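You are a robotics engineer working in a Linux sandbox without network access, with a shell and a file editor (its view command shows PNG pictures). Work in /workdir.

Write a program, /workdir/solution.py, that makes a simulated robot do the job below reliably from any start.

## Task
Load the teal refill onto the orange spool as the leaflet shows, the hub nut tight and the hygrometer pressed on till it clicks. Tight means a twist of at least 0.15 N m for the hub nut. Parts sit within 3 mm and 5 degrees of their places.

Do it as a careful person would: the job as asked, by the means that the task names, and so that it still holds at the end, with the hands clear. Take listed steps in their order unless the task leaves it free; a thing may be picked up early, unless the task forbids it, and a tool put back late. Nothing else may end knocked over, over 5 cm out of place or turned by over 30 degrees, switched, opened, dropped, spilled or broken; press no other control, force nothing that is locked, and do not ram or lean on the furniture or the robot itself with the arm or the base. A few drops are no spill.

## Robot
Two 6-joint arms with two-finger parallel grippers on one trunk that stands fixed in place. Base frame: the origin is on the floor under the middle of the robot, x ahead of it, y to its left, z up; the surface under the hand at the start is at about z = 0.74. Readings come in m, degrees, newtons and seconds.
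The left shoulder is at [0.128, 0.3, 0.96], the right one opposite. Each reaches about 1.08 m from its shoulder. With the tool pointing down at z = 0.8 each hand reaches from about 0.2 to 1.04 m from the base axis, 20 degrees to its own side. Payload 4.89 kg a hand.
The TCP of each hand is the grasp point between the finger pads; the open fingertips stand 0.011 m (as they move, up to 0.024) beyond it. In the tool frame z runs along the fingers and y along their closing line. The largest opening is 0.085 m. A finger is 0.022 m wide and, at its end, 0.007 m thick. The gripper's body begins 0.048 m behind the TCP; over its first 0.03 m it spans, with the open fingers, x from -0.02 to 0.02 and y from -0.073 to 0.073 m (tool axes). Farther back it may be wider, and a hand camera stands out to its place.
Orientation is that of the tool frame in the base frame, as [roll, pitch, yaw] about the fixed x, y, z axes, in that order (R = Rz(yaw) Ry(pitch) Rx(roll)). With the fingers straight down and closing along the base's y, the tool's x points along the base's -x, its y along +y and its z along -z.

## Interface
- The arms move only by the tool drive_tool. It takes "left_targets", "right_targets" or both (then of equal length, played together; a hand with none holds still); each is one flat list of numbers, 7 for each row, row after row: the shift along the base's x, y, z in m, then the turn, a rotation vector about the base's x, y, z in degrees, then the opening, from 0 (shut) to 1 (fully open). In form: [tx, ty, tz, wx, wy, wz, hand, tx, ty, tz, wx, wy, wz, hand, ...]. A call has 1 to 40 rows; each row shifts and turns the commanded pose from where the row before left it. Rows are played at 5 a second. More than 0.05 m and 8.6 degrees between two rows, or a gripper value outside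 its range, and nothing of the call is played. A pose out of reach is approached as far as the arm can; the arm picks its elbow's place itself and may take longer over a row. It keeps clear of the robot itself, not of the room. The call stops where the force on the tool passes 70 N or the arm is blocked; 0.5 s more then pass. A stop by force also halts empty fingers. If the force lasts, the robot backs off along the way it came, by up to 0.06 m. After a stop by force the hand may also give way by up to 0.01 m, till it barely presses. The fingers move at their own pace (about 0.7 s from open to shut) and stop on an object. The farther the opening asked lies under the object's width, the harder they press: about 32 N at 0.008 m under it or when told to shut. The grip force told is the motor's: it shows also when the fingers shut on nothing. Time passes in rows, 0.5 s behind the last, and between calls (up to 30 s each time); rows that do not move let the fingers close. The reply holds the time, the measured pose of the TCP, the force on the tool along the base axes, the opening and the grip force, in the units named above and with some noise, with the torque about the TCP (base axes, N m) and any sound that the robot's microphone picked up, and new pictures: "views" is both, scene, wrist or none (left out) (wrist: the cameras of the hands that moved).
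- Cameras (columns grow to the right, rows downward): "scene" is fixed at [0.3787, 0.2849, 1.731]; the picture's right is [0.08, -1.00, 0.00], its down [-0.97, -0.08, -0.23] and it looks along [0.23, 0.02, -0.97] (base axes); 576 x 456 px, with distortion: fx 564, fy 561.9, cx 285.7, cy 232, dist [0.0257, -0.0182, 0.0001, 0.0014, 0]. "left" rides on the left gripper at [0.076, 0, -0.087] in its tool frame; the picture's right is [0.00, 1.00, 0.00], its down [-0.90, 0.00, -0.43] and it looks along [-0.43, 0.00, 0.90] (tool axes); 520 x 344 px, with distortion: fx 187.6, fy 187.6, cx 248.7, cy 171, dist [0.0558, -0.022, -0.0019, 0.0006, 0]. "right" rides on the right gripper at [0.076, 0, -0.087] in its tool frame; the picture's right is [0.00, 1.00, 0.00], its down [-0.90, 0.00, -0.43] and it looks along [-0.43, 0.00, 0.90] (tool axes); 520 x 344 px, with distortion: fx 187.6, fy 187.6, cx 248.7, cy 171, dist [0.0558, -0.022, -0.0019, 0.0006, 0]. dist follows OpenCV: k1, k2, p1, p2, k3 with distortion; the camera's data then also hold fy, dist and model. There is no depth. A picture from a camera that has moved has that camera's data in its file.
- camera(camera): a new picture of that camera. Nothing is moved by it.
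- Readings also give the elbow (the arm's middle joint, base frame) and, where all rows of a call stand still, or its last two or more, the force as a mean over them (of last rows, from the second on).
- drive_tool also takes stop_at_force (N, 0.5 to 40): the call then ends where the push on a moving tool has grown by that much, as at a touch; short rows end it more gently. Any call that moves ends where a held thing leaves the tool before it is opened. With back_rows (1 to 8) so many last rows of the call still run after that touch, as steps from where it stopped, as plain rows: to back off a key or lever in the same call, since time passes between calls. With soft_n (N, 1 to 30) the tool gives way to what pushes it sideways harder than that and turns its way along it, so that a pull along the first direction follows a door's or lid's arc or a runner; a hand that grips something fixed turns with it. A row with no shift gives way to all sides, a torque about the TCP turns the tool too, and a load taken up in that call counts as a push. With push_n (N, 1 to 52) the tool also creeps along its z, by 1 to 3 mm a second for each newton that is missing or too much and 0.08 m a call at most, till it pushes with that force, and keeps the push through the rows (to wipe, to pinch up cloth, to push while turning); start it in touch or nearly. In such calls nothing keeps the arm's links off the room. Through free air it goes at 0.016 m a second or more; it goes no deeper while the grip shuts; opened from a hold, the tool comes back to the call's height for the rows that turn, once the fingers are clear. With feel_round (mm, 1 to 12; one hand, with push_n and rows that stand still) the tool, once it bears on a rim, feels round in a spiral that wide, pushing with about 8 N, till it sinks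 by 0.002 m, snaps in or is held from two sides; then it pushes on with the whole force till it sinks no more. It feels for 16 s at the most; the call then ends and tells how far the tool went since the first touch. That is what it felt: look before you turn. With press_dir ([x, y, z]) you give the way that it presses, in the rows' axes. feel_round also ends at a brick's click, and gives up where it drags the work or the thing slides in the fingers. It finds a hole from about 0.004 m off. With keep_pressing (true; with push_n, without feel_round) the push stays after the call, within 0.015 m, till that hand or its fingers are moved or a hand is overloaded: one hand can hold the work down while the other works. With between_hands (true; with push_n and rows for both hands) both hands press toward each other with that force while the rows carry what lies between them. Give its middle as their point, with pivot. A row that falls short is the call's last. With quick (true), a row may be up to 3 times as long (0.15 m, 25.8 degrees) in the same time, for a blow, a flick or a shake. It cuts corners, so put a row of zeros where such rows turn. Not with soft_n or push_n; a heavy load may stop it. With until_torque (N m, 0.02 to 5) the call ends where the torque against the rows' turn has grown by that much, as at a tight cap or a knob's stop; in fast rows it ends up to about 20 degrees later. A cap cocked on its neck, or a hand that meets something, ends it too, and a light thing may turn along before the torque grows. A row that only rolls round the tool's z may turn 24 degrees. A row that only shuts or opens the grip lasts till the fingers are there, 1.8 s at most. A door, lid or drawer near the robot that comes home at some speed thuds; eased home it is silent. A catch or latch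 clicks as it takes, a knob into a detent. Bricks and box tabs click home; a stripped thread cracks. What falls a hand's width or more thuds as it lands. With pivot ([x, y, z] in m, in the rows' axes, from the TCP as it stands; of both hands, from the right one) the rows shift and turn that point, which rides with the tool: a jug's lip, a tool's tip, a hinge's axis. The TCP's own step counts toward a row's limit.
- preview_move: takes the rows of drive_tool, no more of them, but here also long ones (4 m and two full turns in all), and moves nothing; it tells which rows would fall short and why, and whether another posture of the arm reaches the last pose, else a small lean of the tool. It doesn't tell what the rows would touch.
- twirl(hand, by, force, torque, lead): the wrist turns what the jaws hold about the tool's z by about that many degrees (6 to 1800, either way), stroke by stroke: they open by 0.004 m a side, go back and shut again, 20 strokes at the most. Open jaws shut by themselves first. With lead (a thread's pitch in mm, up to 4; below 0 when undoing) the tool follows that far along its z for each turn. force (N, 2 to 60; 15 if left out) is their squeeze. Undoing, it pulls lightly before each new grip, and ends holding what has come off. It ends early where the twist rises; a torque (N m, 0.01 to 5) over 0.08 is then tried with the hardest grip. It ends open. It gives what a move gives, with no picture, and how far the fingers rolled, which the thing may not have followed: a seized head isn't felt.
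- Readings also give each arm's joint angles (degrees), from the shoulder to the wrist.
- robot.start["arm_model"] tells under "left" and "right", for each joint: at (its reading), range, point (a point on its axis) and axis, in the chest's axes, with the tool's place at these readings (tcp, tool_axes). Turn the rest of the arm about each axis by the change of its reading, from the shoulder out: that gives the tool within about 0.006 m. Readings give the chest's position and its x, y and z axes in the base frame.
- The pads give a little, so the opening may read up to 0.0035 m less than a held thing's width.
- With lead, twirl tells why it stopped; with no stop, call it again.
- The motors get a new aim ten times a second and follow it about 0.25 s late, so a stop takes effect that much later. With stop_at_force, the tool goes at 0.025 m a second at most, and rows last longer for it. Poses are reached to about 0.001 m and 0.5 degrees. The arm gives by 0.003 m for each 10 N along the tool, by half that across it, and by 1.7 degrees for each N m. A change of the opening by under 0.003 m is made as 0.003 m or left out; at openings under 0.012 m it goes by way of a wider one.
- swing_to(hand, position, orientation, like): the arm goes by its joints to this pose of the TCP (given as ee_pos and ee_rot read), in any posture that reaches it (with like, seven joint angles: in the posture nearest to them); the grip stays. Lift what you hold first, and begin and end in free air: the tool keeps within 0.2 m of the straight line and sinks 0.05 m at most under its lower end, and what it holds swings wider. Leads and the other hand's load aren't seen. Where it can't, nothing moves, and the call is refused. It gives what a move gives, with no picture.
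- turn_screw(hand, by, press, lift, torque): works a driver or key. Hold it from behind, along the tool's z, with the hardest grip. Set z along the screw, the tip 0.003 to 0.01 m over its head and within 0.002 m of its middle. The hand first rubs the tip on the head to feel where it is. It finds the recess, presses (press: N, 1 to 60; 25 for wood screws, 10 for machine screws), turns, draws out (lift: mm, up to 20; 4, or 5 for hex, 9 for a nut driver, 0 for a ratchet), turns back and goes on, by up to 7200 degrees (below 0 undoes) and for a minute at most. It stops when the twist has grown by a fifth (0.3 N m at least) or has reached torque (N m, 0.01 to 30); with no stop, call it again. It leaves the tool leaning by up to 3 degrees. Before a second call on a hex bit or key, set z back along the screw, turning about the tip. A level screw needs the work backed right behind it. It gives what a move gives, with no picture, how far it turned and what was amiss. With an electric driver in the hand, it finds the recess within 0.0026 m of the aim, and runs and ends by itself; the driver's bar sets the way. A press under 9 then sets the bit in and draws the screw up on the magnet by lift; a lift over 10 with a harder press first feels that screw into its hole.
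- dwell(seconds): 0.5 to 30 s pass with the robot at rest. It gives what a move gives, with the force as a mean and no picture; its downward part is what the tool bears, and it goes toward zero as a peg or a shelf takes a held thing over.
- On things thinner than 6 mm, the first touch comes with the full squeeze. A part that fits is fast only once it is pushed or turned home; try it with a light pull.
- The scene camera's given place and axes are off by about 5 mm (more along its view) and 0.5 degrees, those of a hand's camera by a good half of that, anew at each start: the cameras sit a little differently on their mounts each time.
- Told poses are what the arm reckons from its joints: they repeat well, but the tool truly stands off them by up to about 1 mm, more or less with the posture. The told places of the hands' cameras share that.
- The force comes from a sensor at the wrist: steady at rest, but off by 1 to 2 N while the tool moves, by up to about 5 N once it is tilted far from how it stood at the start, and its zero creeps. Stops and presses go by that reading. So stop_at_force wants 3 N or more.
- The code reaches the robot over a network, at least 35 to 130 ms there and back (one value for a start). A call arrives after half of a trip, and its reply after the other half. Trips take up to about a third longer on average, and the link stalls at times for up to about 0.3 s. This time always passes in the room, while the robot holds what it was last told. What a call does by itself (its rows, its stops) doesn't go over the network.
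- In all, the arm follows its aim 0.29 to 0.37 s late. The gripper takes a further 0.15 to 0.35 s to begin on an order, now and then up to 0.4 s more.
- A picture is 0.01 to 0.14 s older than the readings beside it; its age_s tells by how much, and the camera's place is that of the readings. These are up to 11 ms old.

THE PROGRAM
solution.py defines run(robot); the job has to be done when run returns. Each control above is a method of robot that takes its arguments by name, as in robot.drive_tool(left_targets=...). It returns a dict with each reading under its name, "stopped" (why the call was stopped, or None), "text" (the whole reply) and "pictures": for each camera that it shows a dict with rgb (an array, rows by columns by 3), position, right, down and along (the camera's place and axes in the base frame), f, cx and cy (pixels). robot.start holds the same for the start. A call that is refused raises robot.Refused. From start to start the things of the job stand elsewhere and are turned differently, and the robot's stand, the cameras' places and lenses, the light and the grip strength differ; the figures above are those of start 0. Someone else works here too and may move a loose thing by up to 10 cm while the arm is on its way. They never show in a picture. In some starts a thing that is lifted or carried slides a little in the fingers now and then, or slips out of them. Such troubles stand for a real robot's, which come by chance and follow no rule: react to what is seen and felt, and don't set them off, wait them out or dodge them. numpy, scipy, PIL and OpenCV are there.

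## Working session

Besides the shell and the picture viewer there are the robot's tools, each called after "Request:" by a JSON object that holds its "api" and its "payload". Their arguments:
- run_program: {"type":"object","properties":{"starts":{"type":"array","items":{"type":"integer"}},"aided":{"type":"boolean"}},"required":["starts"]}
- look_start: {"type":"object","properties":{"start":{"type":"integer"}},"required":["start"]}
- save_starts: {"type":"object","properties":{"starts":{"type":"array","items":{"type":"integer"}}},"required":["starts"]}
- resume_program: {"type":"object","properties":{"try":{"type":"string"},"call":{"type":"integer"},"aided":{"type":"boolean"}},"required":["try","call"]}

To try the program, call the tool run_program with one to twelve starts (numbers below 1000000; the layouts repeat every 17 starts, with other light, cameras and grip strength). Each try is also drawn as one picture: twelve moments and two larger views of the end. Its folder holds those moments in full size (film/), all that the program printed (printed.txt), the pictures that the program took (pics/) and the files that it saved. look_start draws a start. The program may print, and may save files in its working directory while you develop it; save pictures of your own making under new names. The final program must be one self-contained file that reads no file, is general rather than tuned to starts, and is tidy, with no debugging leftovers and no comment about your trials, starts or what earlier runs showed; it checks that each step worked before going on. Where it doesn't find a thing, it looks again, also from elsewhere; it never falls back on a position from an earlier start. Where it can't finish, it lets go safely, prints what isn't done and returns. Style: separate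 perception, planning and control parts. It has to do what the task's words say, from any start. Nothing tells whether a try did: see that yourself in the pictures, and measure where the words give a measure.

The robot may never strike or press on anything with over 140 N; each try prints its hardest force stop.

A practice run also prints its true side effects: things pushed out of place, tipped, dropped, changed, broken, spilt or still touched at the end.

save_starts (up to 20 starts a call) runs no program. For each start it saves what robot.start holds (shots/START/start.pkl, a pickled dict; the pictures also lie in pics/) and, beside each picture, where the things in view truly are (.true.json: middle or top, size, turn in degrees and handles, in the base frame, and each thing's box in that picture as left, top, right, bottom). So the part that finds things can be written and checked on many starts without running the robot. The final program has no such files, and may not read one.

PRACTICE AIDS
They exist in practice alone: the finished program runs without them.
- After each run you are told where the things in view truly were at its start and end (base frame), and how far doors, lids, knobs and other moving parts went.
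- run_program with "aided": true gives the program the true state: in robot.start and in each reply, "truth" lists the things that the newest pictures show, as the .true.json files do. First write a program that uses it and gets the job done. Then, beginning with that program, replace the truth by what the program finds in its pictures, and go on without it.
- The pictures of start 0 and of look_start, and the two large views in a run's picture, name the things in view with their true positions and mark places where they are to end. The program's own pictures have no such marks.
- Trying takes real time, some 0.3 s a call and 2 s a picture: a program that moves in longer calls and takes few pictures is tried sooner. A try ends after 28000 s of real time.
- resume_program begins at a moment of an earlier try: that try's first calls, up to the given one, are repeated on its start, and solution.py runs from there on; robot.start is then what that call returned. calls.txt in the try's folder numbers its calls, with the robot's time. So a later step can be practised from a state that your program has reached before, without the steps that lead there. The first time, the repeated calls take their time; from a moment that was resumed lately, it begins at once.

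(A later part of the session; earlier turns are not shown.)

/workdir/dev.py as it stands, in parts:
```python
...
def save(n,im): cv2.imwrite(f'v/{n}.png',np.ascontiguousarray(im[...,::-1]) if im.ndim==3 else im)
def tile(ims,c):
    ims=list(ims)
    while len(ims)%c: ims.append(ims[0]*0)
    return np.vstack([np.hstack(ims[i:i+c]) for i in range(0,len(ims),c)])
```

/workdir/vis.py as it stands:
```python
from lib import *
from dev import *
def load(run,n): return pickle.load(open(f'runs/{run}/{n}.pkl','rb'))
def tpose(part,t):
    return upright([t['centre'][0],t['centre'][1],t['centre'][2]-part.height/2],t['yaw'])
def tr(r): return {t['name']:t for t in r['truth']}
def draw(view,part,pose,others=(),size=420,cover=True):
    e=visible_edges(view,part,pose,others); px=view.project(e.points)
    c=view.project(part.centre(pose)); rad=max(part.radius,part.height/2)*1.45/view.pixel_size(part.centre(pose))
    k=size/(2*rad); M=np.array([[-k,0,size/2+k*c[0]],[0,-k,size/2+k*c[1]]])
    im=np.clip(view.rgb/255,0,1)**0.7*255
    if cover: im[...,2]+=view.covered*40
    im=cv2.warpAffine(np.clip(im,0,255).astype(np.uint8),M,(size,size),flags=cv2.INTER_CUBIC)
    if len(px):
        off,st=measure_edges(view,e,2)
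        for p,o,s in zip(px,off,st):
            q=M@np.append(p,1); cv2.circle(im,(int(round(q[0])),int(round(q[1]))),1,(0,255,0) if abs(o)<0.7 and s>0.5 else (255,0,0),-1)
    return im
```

```bash
cd /workdir && for r in 005 006 007 008; do echo == $r; sed -n '/^def run/,$p' runs/${r}_start7/solution.py | cut -c1-260; cut -c1-260 runs/${r}_start7/printed.txt | head -32; done
```

```text
== 005
def run(robot):
    L=Arm(robot,'left')
    L.grip(0.8,2); L.by([0,0,0.06],step=0.015)
    s=where(L,'lower spool half')
    L.go([s[0],s[1],0.87],DOWN,o=1); L.tell('u_done','upper')
    n=where(L,'hub nut')
    L.go([n[0],n[1],0.87],o=0.8); L.go([n[0],n[1],0.80]); n=where(L,'hub nut'); L.tell('n_pre','nut')
    L.go([n[0],n[1],0.749+0.002+tip(0.054)],step=0.008,tag='at')
    L.grip(0,2); L.tell('n_grip','nut')
    L.by([0,0,0.09],step=0.015,tag='lift'); T=L.tell('n_lift','nut')
    d=L.p-np.array(T['hub nut']['centre'])
    L.go([s[0],s[1],L.p[2]],step=0.02); L.go([s[0],s[1],0.832+d[2]],step=0.01); L.tell('n_over','nut','lower')
    L.by([0,0,-0.02],step=0.001,stop_at_force=4,tag='down'); L.tell('n_down','nut','lower')
    for k in range(8):
        L.drive([[0,0,0,0,0,-7.5,0]]*4,tag='turn',push_n=6,until_torque=0.2); L.tell('n_t%d'%k,'nut','lower','upper')
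        if L.st['stopped'] or k==4: break
grip t=59.2 p=[0.5901, 0.2262, 0.8266] r=[-179.9, 22.0, -90.1] F=[0.9, 1.0, 0.0] T=[-0.17, 0.14, 0.07] w=0.0688 g=0.1 
   TRUE u_done upper spool half [0.59, 0.232, 0.798] -84.0 0 [0.788, 0.809]
   TRUE n_pre hub nut [0.725, 0.339, 0.755] -88.0 0 [0.749, 0.761]
at t=71.0 p=[0.7249, 0.3387, 0.7718] r=[179.9, 0.0, -179.6] F=[-0.2, -0.6, 0.0] T=[0.06, -0.02, 0.0] w=0.0684 g=0.0 
grip t=73.4 p=[0.7248, 0.3386, 0.7719] r=[179.9, -0.1, -179.7] F=[-0.2, -0.7, 0.1] T=[0.09, -0.01, 0.0] w=0.0553 g=41.1 
   TRUE n_grip hub nut [0.725, 0.339, 0.755] -88.0 0 [0.749, 0.761]
lift t=75.8 p=[0.7248, 0.3384, 0.8618] r=[179.9, -0.1, -179.7] F=[0.1, -0.2, -0.4] T=[0.02, 0.01, -0.01] w=0.0553 g=41.3 
   TRUE n_lift hub nut [0.725, 0.339, 0.845] -88.0 0 [0.839, 0.851]
   TRUE n_over lower spool half [0.59, 0.232, 0.784] -88.0 0 [0.749, 0.82]
   TRUE n_over hub nut [0.59, 0.232, 0.832] -89.0 0 [0.826, 0.838]
down t=83.5 p=[0.5902, 0.2315, 0.8403] r=[-180.0, -0.4, 179.9] F=[0.5, -0.2, 0.6] T=[0.07, 0.03, 0.02] w=0.0553 g=40.8 stopped in row 12 (left hand): the force on the tool changed by as much as was asked; the commanded pose now lies on the row's line, as far a
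   TRUE n_down lower spool half [0.59, 0.232, 0.784] -88.0 0 [0.749, 0.82]
   TRUE n_down hub nut [0.59, 0.232, 0.824] -86.0 0 [0.818, 0.83]
turn t=85.1 p=[0.5902, 0.2314, 0.84] r=[179.9, -0.2, 150.2] F=[-0.5, -0.2, 5.4] T=[0.07, 0.06, 0.01] w=0.0553 g=40.6 
   TRUE n_t0 lower spool half [0.59, 0.232, 0.784] -88.0 0 [0.749, 0.82]
   TRUE n_t0 upper spool half [0.59, 0.232, 0.798] -84.0 0 [0.788, 0.809]
   TRUE n_t0 hub nut [0.59, 0.232, 0.823] -116.0 0 [0.817, 0.829]
turn t=86.8 p=[0.5901, 0.2313, 0.8399] r=[179.9, -0.2, 120.3] F=[-0.2, -0.1, 5.4] T=[0.02, 0.09, 0.02] w=0.0553 g=41.3 
   TRUE n_t1 lower spool half [0.59, 0.232, 0.784] -88.0 0 [0.749, 0.82]
   TRUE n_t1 upper spool half [0.59, 0.232, 0.798] -84.0 0 [0.788, 0.809]
   TRUE n_t1 hub nut [0.59, 0.232, 0.823] -146.0 0 [0.817, 0.829]
turn t=88.4 p=[0.5901, 0.2313, 0.8396] r=[179.9, -0.3, 90.3] F=[-0.9, -0.3, 5.1] T=[0.05, 0.02, 0.02] w=0.0553 g=41.6 
   TRUE n_t2 lower spool half [0.59, 0.232, 0.784] -88.0 0 [0.749, 0.82]
   TRUE n_t2 upper spool half [0.59, 0.232, 0.798] -84.0 0 [0.788, 0.809]
   TRUE n_t2 hub nut [0.59, 0.232, 0.823] -176.0 0 [0.817, 0.829]
turn t=90.0 p=[0.5901, 0.2313, 0.839] r=[179.9, -0.3, 60.2] F=[-1.0, 0.0, 5.3] T=[0.02, 0.04, 0.02] w=0.0553 g=41.1 
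   TRUE n_t3 lower spool half [0.59, 0.232, 0.784] -88.0 0 [0.749, 0.82]
   TRUE n_t3 upper spool half [0.59, 0.232, 0.798] -84.0 0 [0.788, 0.809]
   TRUE n_t3 hub nut [0.59, 0.232, 0.823] 154.0 0 [0.817, 0.829]
turn t=91.7 p=[0.5901, 0.2314, 0.8387] r=[179.9, -0.3, 30.3] F=[-0.7, 0.3, 5.3] T=[0.01, 0.13, 0.03] w=0.0553 g=41.5 
   TRUE n_t4 lower spool half [0.59, 0.232, 0.784] -88.0 0 [0.749, 0.82]
   TRUE n_t4 upper spool half [0.59, 0.232, 0.798] -84.0 0 [0.788, 0.809]
== 006
def run(robot):
    L=Arm(robot,'left')
    for k in range(4):
        L.st=robot.twirl(hand='left',by=360,lead=3.0,torque=0.3,force=15); L.log('twirl'); L.tell('tw%d'%k,'nut','lower','upper')
twirl t=121.2 p=[0.5922, 0.23, 0.8363] r=[179.8, 0.0, 30.6] F=[0.4, -0.1, 0.5] T=[0.01, 0.06, -0.02] w=0.0691 g=0.0 fingers rolled: 360.0 | strokes: 3
   TRUE tw0 lower spool half [0.592, 0.23, 0.784] -91.0 0 [0.749, 0.82]
   TRUE tw0 upper spool half [0.592, 0.231, 0.798] -87.0 0 [0.788, 0.809]
   TRUE tw0 hub nut [0.592, 0.23, 0.819] 122.0 0 [0.813, 0.825]
twirl t=151.3 p=[0.5923, 0.23, 0.8333] r=[-179.7, -0.1, 30.7] F=[0.0, -0.7, 0.2] T=[0.09, 0.01, 0.0] w=0.0691 g=0.1 fingers rolled: 360.0 | strokes: 3
   TRUE tw1 lower spool half [0.592, 0.23, 0.784] -92.0 0 [0.749, 0.82]
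   TRUE tw1 upper spool half [0.592, 0.231, 0.798] -87.0 0 [0.788, 0.809]
   TRUE tw1 hub nut [0.592, 0.23, 0.815] 122.0 0 [0.809, 0.821]
twirl t=181.4 p=[0.593, 0.2311, 0.8337] r=[180.0, 0.0, 30.7] F=[0.0, -0.3, 0.1] T=[0.04, 0.02, -0.02] w=0.0691 g=0.0 fingers rolled: 360.0 | strokes: 3
   TRUE tw2 lower spool half [0.592, 0.231, 0.784] -49.0 0 [0.749, 0.82]
   TRUE tw2 upper spool half [0.592, 0.231, 0.798] -45.0 0 [0.788, 0.809]
   TRUE tw2 hub nut [0.592, 0.231, 0.815] 123.0 0 [0.809, 0.821]
twirl t=210.7 p=[0.592, 0.232, 0.8343] r=[179.6, -0.2, 30.7] F=[0.3, -0.7, 0.2] T=[0.1, 0.06, -0.03] w=0.0691 g=0.0 fingers rolled: 360.0 | strokes: 3
   TRUE tw3 lower spool half [0.592, 0.232, 0.784] -49.0 0 [0.749, 0.82]
   TRUE tw3 upper spool half [0.592, 0.232, 0.798] -45.0 0 [0.788, 0.809]
   TRUE tw3 hub nut [0.592, 0.232, 0.815] 123.0 0 [0.809, 0.821]
== 007
def run(robot):
    L=Arm(robot,'left')
    L.go([0.592,0.230,0.809+0.004+tip(0.055)],rz(60)@DOWN,o=0.8,ang=8,tag='back')
    L.grip(0,2); L.tell('x','nut','lower')
    L.drive([[0,0,0,0,0,0,0]]*5,tag='press',push_n=25,keep_pressing=True)
    for k in range(16):
        L.drive([[0,0,0,0,0,-2.5,0]]*3+[[0]*7]*3,tag='turn',push_n=25,keep_pressing=True)
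        T=truth(L.snap('tmp')); print('    ',[(T[n]['yaw'],T[n]['centre'][2]) for n in ['hub nut','upper spool half','lower spool half']])
back t=153.1 p=[0.5921, 0.23, 0.8333] r=[-179.6, -0.1, -1.5] F=[0.8, -0.1, 0.3] T=[0.01, 0.13, -0.01] w=0.0691 g=0.0 left hand out of reach, approached as far as the arm can: row 5 (row 5: joint 6 at its end (1 is at the shoulder); short by 0.001 m and 8.0 deg
grip t=155.5 p=[0.5921, 0.23, 0.8335] r=[-179.7, -0.1, -1.4] F=[0.3, -0.1, 0.4] T=[0.02, 0.03, -0.02] w=0.0553 g=41.8 
   TRUE x lower spool half [0.592, 0.23, 0.784] -92.0 0 [0.749, 0.82]
   TRUE x hub nut [0.592, 0.23, 0.815] 122.0 0 [0.809, 0.821]
press t=157.4 p=[0.5924, 0.2299, 0.8333] r=[-179.7, -0.2, -1.4] F=[-4.5, 1.0, 23.8] T=[0.04, 0.21, -0.02] w=0.0553 g=41.7 
turn t=158.4 p=[0.5925, 0.2297, 0.8333] r=[-179.6, -0.3, -1.4] F=[-3.8, 4.4, 23.8] T=[0.04, 0.18, -0.03] w=0.0553 g=41.4 left hand out of reach, approached as far as the arm can: row 1 (row 1: joint 6 at its end (1 is at the shoulder); short by 0.0 m and 2.0 d
     [(122.0, 0.815), (-87.0, 0.798), (-92.0, 0.784)]
turn t=159.4 p=[0.5926, 0.2292, 0.8333] r=[-179.5, -0.3, -1.4] F=[-2.7, 7.5, 23.9] T=[0.04, 0.13, -0.04] w=0.0553 g=41.3 left hand out of reach, approached as far as the arm can: row 1 (row 1: joint 6 at its end (1 is at the shoulder); short by 0.0 m and 2.0 d
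     [(123.0, 0.815), (-87.0, 0.798), (-92.0, 0.784)]
turn t=160.5 p=[0.5935, 0.228, 0.8331] r=[-179.5, -0.3, -1.8] F=[-3.2, 7.2, 23.5] T=[0.1, 0.13, 0.01] w=0.0553 g=42.1 left hand out of reach, approached as far as the arm can: row 1 (row 1: joint 6 at its end (1 is at the shoulder); short by 0.0 m and 2.0 degr
     [(122.0, 0.815), (-87.0, 0.798), (-92.0, 0.784)]
turn t=161.5 p=[0.5937, 0.2266, 0.8334] r=[-179.4, -0.3, -1.8] F=[-1.5, 7.9, 22.9] T=[0.08, 0.11, -0.02] w=0.0553 g=41.7 left hand out of reach, approached as far as the arm can: row 1 (row 1: joint 6 at its end (1 is at the shoulder); short by 0.0 m and 2.0 d
     [(122.0, 0.815), (-87.0, 0.798), (-92.0, 0.784)]
turn t=162.5 p=[0.5937, 0.2261, 0.8333] r=[-179.3, -0.4, -1.9] F=[0.6, 8.6, 24.8] T=[0.17, 0.08, -0.03] w=0.0553 g=42.2 left hand out of reach, approached as far as the arm can: row 1 (row 1: joint 6 at its end (1 is at the shoulder); short by 0.0 m and 2.0 de
     [(122.0, 0.815), (-87.0, 0.798), (-92.0, 0.784)]
turn t=163.6 p=[0.5939, 0.2245, 0.8331] r=[-179.1, -0.4, -2.2] F=[-0.2, 8.1, 24.5] T=[0.18, 0.09, 0.0] w=0.0553 g=41.9 left hand out of reach, approached as far as the arm can: row 1 (row 1: joint 6 at its end (1 is at the shoulder); short by 0.0 m and 2.0 deg
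     [(122.0, 0.815), (-88.0, 0.798), (-92.0, 0.784)]
turn t=164.6 p=[0.5939, 0.2229, 0.8332] r=[-179.1, -0.5, -2.3] F=[-0.3, 8.9, 24.7] T=[0.11, 0.07, -0.01] w=0.0553 g=41.7 left hand out of reach, approached as far as the arm can: row 1 (row 1: joint 6 at its end (1 is at the shoulder); short by 0.0 m and 2.0 d
     [(122.0, 0.815), (-88.0, 0.798), (-92.0, 0.784)]
turn t=165.6 p=[0.5938, 0.2223, 0.8329] r=[-179.1, -0.5, -2.3] F=[0.5, 9.2, 24.1] T=[0.14, 0.07, -0.02] w=0.0553 g=42.0 left hand out of reach, approached as far as the arm can: row 1 (row 1: joint 6 at its end (1 is at the shoulder); short by 0.0 m and 2.0 de
     [(122.0, 0.815), (-88.0, 0.798), (-92.0, 0.784)]
turn t=166.7 p=[0.5937, 0.2201, 0.833] r=[-179.1, -0.5, -2.3] F=[1.5, 7.9, 24.0] T=[0.18, 0.06, -0.03] w=0.0553 g=41.4 left hand out of reach, approached as far as the arm can: row 1 (row 1: joint 6 at its end (1 is at the shoulder); short by 0.0 m and 2.0 deg
     [(122.0, 0.815), (-88.0, 0.798), (-92.0, 0.784)]
turn t=167.7 p=[0.5934, 0.219, 0.8329] r=[-179.0, -0.6, -2.7] F=[1.0, 9.2, 23.8] T=[0.09, 0.1, 0.0] w=0.0553 g=41.0 left hand out of reach, approached as far as the arm can: row 1 (row 1: joint 6 at its end (1 is at the shoulder); short by 0.0 m and 2.0 degree
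     [(121.0, 0.815), (-88.0, 0.798), (-92.0, 0.784)]
turn t=168.8 p=[0.5934, 0.2178, 0.8331] r=[-179.0, -0.6, -2.8] F=[0.8, 9.1, 23.8] T=[0.1, 0.07, -0.02] w=0.0553 g=42.1 left hand out of reach, approached as far as the arm can: row 1 (row 1: joint 6 at its end (1 is at the shoulder); short by 0.0 m and 2.0 deg
     [(121.0, 0.815), (-88.0, 0.798), (-92.0, 0.784)]
turn t=169.8 p=[0.5932, 0.2163, 0.8327] r=[-179.2, -0.6, -3.1] F=[0.2, 9.4, 23.6] T=[0.29, -0.06, 0.0] w=0.0553 g=41.2 left hand out of reach, approached as far as the arm can: row 1 (row 1: joint 6 at its end (1 is at the shoulder); short by 0.0 m and 2.0 deg
     [(121.0, 0.815), (-88.0, 0.798), (-92.0, 0.784)]
turn t=170.8 p=[0.5932, 0.2153, 0.8329] r=[-179.2, -0.6, -3.2] F=[0.4, 9.4, 23.4] T=[0.3, -0.01, -0.01] w=0.0553 g=41.5 left hand out of reach, approached as far as the arm can: row 1 (row 1: joint 6 at its end (1 is at the shoulder); short by 0.0 m and 2.0 de
     [(121.0, 0.815), (-88.0, 0.798), (-92.0, 0.784)]
turn t=171.9 p=[0.5927, 0.2131, 0.8329] r=[-179.3, -0.6, -3.2] F=[1.1, 8.2, 23.4] T=[0.24, -0.02, 0.0] w=0.0553 g=41.8 left hand out of reach, approached as far as the arm can: row 1 (row 1: joint 6 at its end (1 is at the shoulder); short by 0.0 m and 2.0 deg
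== 008
def run(robot):
    L=Arm(robot,'left')
    L.go([0.592,0.230,0.809+0.004+tip(0.055)],DOWN,o=0.8,ang=8,tag='back')
    L.go([0.592,0.230,0.809+0.004+tip(0.055)],rz(60)@DOWN,o=0.8,ang=8,tag='back')
    L.grip(0,2); L.tell('x','nut','lower')
    L.drive([[0,0,0,0,0,0,0]]*5,tag='press',push_n=30,keep_pressing=True)
    for k in range(20):
        L.drive([[0,0,0,0,0,-2.5,0]]*3+[[0]*7]*3,tag=None,push_n=30,keep_pressing=True)
        T=truth(L.snap('tmp')); st=L.st; print(st['left_ee_rot'][2],st['left_ee_pos'],st['left_force'],st['left_ft_torque'],[T[n]['yaw'] for n in ['hub nut','upper spool half','lower spool half']],[l for l in st['text'].split('\n') if 'sound' in l or 'hear' in
    print(st['text'])
back t=156.3 p=[0.5925, 0.23, 0.8333] r=[179.9, 0.0, -179.9] F=[0.0, -0.6, -0.1] T=[0.09, 0.01, -0.01] w=0.0691 g=0.1 
back t=159.0 p=[0.5916, 0.2302, 0.833] r=[179.8, 0.0, -120.0] F=[0.1, -0.2, 0.0] T=[0.02, 0.02, -0.02] w=0.0691 g=0.0 
grip t=161.4 p=[0.5917, 0.2302, 0.8333] r=[179.8, 0.0, -120.0] F=[0.3, -0.4, -0.1] T=[0.06, 0.07, -0.01] w=0.0553 g=42.0 
   TRUE x lower spool half [0.591, 0.23, 0.784] -92.0 0 [0.749, 0.82]
   TRUE x hub nut [0.591, 0.23, 0.815] 122.0 0 [0.809, 0.821]
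press t=163.3 p=[0.5919, 0.2301, 0.8317] r=[179.9, 0.2, -120.1] F=[-6.4, 1.1, 27.9] T=[0.13, 0.14, -0.07] w=0.0553 g=41.5 
-127.4 [0.5921, 0.2301, 0.8296] [-3.5, 2.0, 27.9] [0.09, 0.14, -0.03] [117.0, -87.0, -92.0] []
-135.1 [0.5926, 0.2302, 0.827] [-2.8, -0.5, 26.9] [0.13, 0.11, -0.05] [110.0, -87.0, -92.0] []
-142.4 [0.593, 0.2301, 0.8266] [-3.0, -0.5, 29.4] [0.06, 0.13, 0.01] [103.0, -87.0, -92.0] []
-149.7 [0.5934, 0.23, 0.8265] [-1.9, 1.2, 31.0] [0.11, 0.08, 0.01] [96.0, -88.0, -92.0] []
-157.6 [0.5935, 0.2299, 0.8262] [-1.8, 0.8, 31.8] [0.1, 0.14, 0.02] [88.0, -93.0, -92.0] []
-164.7 [0.5936, 0.2295, 0.8251] [-1.3, 0.8, 29.0] [0.06, 0.06, 0.14] [82.0, -96.0, -92.0] []
-171.8 [0.5938, 0.2295, 0.8228] [-1.8, 0.4, 29.0] [-0.02, -0.03, 0.43] [77.0, -96.0, -92.0] []
-179.0 [0.5939, 0.2297, 0.8211] [-0.8, -2.0, 29.5] [0.06, 0.01, 0.51] [72.0, -98.0, -94.0] []
172.7 [0.5942, 0.23, 0.818] [2.6, 1.0, 24.6] [0.12, 0.16, 0.16] [67.0, -102.0, -98.0] []
166.2 [0.5943, 0.2295, 0.817] [-0.8, -2.1, 29.5] [-0.02, 0.07, 0.62] [61.0, -107.0, -103.0] []
158.5 [0.5943, 0.2299, 0.817] [-2.5, 0.8, 32.2] [-0.07, 0.04, 0.61] [54.0, -115.0, -111.0] []
151.2 [0.594, 0.2292, 0.817] [0.3, -1.8, 29.5] [-0.14, 0.27, 0.65] [46.0, -122.0, -118.0] []
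143.8 [0.5941, 0.2294, 0.8169] [0.4, -1.9, 29.5] [-0.14, 0.27, 0.66] [39.0, -130.0, -125.0] []
136.4 [0.5941, 0.2296, 0.8169] [0.5, -1.6, 29.8] [-0.17, 0.27, 0.64] [32.0, -137.0, -133.0] []
128.7 [0.5938, 0.2295, 0.8169] [0.2, -2.0, 29.9] [0.1, 0.38, 0.63] [24.0, -144.0, -140.0] []
121.2 [0.5938, 0.2294, 0.8169] [1.3, -2.5, 29.7] [0.07, 0.42, 0.67] [17.0, -152.0, -148.0] []
113.7 [0.5939, 0.2295, 0.8169] [0.8, -2.7, 29.8] [0.11, 0.37, 0.59] [9.0, -159.0, -155.0] []
106.2 [0.5934, 0.2292, 0.8168] [-0.2, -1.5, 29.9] [0.12, 0.37, 0.61] [2.0, -167.0, -162.0] []
98.7 [0.5935, 0.2294, 0.8168] [0.7, -2.5, 30.0] [0.09, 0.38, 0.68] [-6.0, -174.0, -170.0] []
91.2 [0.5935, 0.2296, 0.8168] [-0.3, -0.2, 30.0] [0.12, 0.35, 0.65] [-13.0, 178.0, -177.0] []
clock: 203.9
left_ee_pos: [0.5935, 0.2296, 0.8168]
left_ee_rot: [179.9, 0.1, 91.2]
left_force: [-0.3, -0.2, 30.0]
left_mean force: [-0.66, -1.19, 30.25]
left_still pressing with: 30
```

```bash
cd /workdir && sed -n '/^def where/,$p' runs/004_start7/solution.py | cut -c1-260; cut -c1-200 runs/004_start7/printed.txt | head -42; sed -n '/^def run/,$p' runs/010_start4/solution.py; cat runs/010_start4/printed.txt runs/010_start38/printed.txt | cut -c1-200
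```

```text
def where(L,n):
    T=truth(L.snap('tmp'))
    if n not in T: T=truth(L.snap('tmp','scene'))
    return np.array(T[n]['centre'])
def run(robot):
    L=Arm(robot,'left'); Rr=Arm(robot,'right')
    Rr.go([0.42,-0.25,1.1],DOWN)
    L.go([0.55,0.33,0.98],DOWN)
    s=where(L,'lower spool half'); c=where(L,'filament refill')
    off=np.array([0,-0.0505,0])
    L.go([c[0],c[1]-0.0505,0.86],DOWN,o=0.55); c=where(L,'filament refill'); L.tell('r_pre','refill')
    L.go([c[0],c[1]-0.0505,0.86]); L.go([c[0],c[1]-0.0505,0.789-0.018+0.0247],step=0.015,tag='at')
    L.grip(0,2); L.tell('r_grip','refill')
    L.by([0,0,0.11],step=0.015,tag='lift'); L.tell('r_lift','refill')
    L.go([s[0],s[1]-0.0505,L.p[2]],step=0.02); L.tell('r_over','refill','lower')
    L.go([s[0],s[1]-0.0505,0.85],step=0.005,stop_at_force=4,tag='down1'); L.tell('r_mid','refill','lower')
    L.go([s[0],s[1]-0.0505,0.79],step=0.003,stop_at_force=5,tag='down2'); L.tell('r_down','refill','lower')
    L.grip(0.36,2); L.tell('r_open','refill','lower')
    L.by([0,0,0.07],step=0.01,tag='up'); L.tell('r_done','refill','lower')
    L.go([s[0],s[1],0.87],o=1); L.tell('r_done2','refill','lower')
    u=where(L,'upper spool half')
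    R=rx(22)@rz(90)@DOWN
    L.go([0.65,0.36,0.9],R,o=0.9)
    L.go([u[0],u[1]-0.02,0.84],R,tag='hover'); u=where(L,'upper spool half');L.tell('u_pre','upper')
    g=np.array([u[0],u[1],0.758+0.0015+0.011*np.sin(np.radians(22))])-R[:,2]*tip(0.054)+np.array([0,0.002,0])
    L.go(g-R[:,2]*0.03,R); L.go(g,R,step=0.005,stop_at_force=4,tag='at')
    L.grip(0,2); L.tell('u_grip','upper')
    L.by([0,0,0.11],step=0.015,tag='lift'); T=L.tell('u_lift','upper')
    d=L.p-np.array(T['upper spool half']['centre'])
    s=where(L,'lower spool half')
    L.go([s[0]+d[0],s[1]+d[1],L.p[2]],step=0.02); L.go([s[0]+d[0],s[1]+d[1],0.84+d[2]],step=0.01); L.tell('u_over','upper','lower')
    L.by([0,0,-0.05],step=0.002,stop_at_force=4,tag='down'); L.tell('u_down','upper','lower','refill')
   TRUE r_pre filament refill [0.502, 0.426, 0.769] -67.0 0 [0.749, 0.789]
at t=10.9 p=[0.502, 0.3754, 0.7964] r=[-180.0, 0.0, -180.0] F=[0.3, -0.2, 0.3] T=[0.01, 0.04, 0.0] w=0.0472 g=0.1 
grip t=12.9 p=[0.502, 0.3754, 0.7965] r=[-180.0, 0.0, -180.0] F=[0.8, 0.0, 0.3] T=[-0.11, 0.08, -0.01] w=0.0232 g=41.5 
   TRUE r_grip filament refill [0.502, 0.426, 0.769] -67.0 0 [0.749, 0.789]
lift t=15.7 p=[0.5023, 0.3753, 0.9058] r=[-179.8, 0.0, -180.0] F=[0.1, -0.1, -2.9] T=[-0.12, 0.02, -0.02] w=0.0259 g=41.4 
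   TRUE r_lift filament refill [0.503, 0.419, 0.856] -66.0 19 [0.811, 0.902]
   TRUE r_over lower spool half [0.59, 0.232, 0.784] -88.0 0 [0.749, 0.82]
   TRUE r_over filament refill [0.591, 0.225, 0.856] -66.0 19 [0.811, 0.901]
down1 t=22.6 p=[0.5891, 0.1811, 0.8501] r=[-179.8, 0.0, -180.0] F=[-0.1, 0.0, -2.2] T=[-0.13, 0.0, -0.01] w=0.0259 g=41.8 
   TRUE r_mid lower spool half [0.59, 0.232, 0.784] -88.0 0 [0.749, 0.82]
   TRUE r_mid filament refill [0.59, 0.224, 0.801] -66.0 19 [0.756, 0.846]
down2 t=25.7 p=[0.5897, 0.1806, 0.8235] r=[179.9, 0.0, -180.0] F=[0.4, 0.1, -2.8] T=[-0.15, 0.07, -0.01] w=0.0236 g=41.6 stopped in row 12 (left hand): the force on the tool changed by as much as was 
   TRUE r_down lower spool half [0.59, 0.229, 0.784] -88.0 0 [0.749, 0.82]
   TRUE r_down filament refill [0.59, 0.23, 0.783] -67.0 5 [0.757, 0.809]
grip t=27.3 p=[0.5893, 0.1815, 0.8236] r=[179.8, 0.0, -180.0] F=[0.1, -0.3, 0.1] T=[0.04, 0.02, -0.01] w=0.0311 g=0.0 
   TRUE r_open lower spool half [0.59, 0.232, 0.784] -88.0 0 [0.749, 0.82]
   TRUE r_open filament refill [0.59, 0.231, 0.773] -67.0 0 [0.753, 0.793]
up t=29.9 p=[0.5891, 0.181, 0.8939] r=[179.8, 0.0, -180.0] F=[-0.1, -0.5, -0.4] T=[0.06, -0.01, -0.02] w=0.0311 g=0.1 
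   TRUE r_done lower spool half [0.59, 0.232, 0.784] -88.0 0 [0.749, 0.82]
   TRUE r_done filament refill [0.59, 0.231, 0.773] -67.0 0 [0.753, 0.793]
   TRUE r_done2 lower spool half [0.59, 0.232, 0.784] -88.0 0 [0.749, 0.82]
   TRUE r_done2 filament refill [0.59, 0.231, 0.773] -67.0 0 [0.753, 0.793]
hover t=37.2 p=[0.7236, 0.4532, 0.8397] r=[-179.9, 22.1, -90.1] F=[1.2, 0.3, -0.3] T=[-0.07, 0.16, 0.08] w=0.0763 g=0.0 
   TRUE u_pre upper spool half [0.723, 0.473, 0.759] -88.0 0 [0.749, 0.77]
at t=41.1 p=[0.7231, 0.4667, 0.7827] r=[-179.8, 22.1, -90.1] F=[1.1, 0.7, 0.3] T=[-0.15, 0.14, 0.08] w=0.0763 g=0.0 
grip t=43.4 p=[0.7229, 0.4671, 0.7829] r=[-179.7, 21.9, -90.0] F=[0.9, 0.9, -0.2] T=[-0.14, 0.12, 0.07] w=0.054 g=41.0 
   TRUE u_grip upper spool half [0.723, 0.473, 0.759] -88.0 0 [0.749, 0.77]
lift t=46.2 p=[0.7227, 0.4674, 0.8919] r=[-179.7, 21.9, -90.0] F=[1.1, 0.7, -0.8] T=[-0.11, 0.16, 0.08] w=0.0536 g=40.6 
   TRUE u_lift upper spool half [0.723, 0.473, 0.864] -84.0 1 [0.852, 0.876]
   TRUE u_over lower spool half [0.59, 0.232, 0.784] -88.0 0 [0.749, 0.82]
   TRUE u_over upper spool half [0.59, 0.232, 0.84] -84.0 1 [0.828, 0.852]
down t=57.6 p=[0.5901, 0.2263, 0.8266] r=[-179.9, 22.0, -90.1] F=[1.2, 0.9, 1.5] T=[-0.11, 0.21, 0.04] w=0.0536 g=40.5 stopped in row 25 (left hand): the force on the tool changed by as much as was as
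   TRUE u_down lower spool half [0.59, 0.232, 0.784] -88.0 0 [0.749, 0.82]
   TRUE u_down filament refill [0.59, 0.231, 0.773] -67.0 0 [0.753, 0.793]
   TRUE u_down upper spool half [0.59, 0.232, 0.799] -84.0 0 [0.788, 0.81]
def run(robot):
    L=Arm(robot,'left'); Rr=Arm(robot,'right')
    Rr.go([0.42,-0.25,1.1],DOWN)
    L.go([0.5,0.35,0.98],DOWN)
    for dep in [0.014,0.022,0.027,0.032,0.036]:
        c=where(L,'filament refill')
        L.go([c[0],c[1]-0.0505,0.84],DOWN,o=0.55); c=where(L,'filament refill')
        L.go([c[0],c[1]-0.0505,0.84]); L.go([c[0],c[1]-0.0505,0.789-dep+0.0247],step=0.015)
        L.grip(0,2,tag=None); z=L.p[2]
        L.by([0,0,0.07],step=0.01); T=truth(L.snap('lift%d'%(dep*1000))); a=T['filament refill']
        L.st=robot.dwell(seconds=5); b=truth(L.snap('tmp'))['filament refill']
        print(dep,L.st['left_width'],L.st['left_grip_force'],a['tilt'],b['tilt'],np.round(np.array(b['centre'])-L.p,3))
        L.go([L.p[0],L.p[1],z+0.002],step=0.01); L.grip(0.55,2,tag=None); L.by([0,0,0.05])
0.014 0.0233 24.0 0 0 [-0.001  0.051 -0.031]
0.022 0.0233 23.4 0 0 [ 0.     0.05  -0.024]
0.027 0.0233 23.7 0 0 [ 0.     0.05  -0.018]
0.032 0.0233 24.1 0 0 [ 0.     0.05  -0.014]
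0.036 0.0233 23.7 0 0 [-0.     0.051 -0.008]
0.014 0.0232 43.7 0 0 [-0.001  0.051 -0.031]
0.022 0.0232 43.9 0 0 [ 0.001  0.05  -0.023]
0.027 0.0232 44.0 0 0 [-0.     0.05  -0.018]
0.032 0.0232 44.4 0 0 [ 0.     0.051 -0.013]
0.036 0.0232 43.2 0 0 [ 0.     0.05  -0.009]
```

```bash
cd /workdir && cat > t5.py <<'E'
from vis import *
ims=[]
for run,n in [('004_start7','r_pre'),('004_start7','r_grip'),('004_start7','r_lift'),('004_start7','r_over'),('004_start7','r_mid'),('004_start7','r_down'),('004_start7','u_over'),('005_start7','n_over'),('009_start7','p_over'),('009_start7','h_over'),('009_start7','p_done'),('009_start7','h_done')]:
    r=load(run,n); ims.append(r['pictures']['left']['rgb'][::-1,::-1])
save('a',tile(ims,3))
E
python3 t5.py
```

```text
(no output)
```

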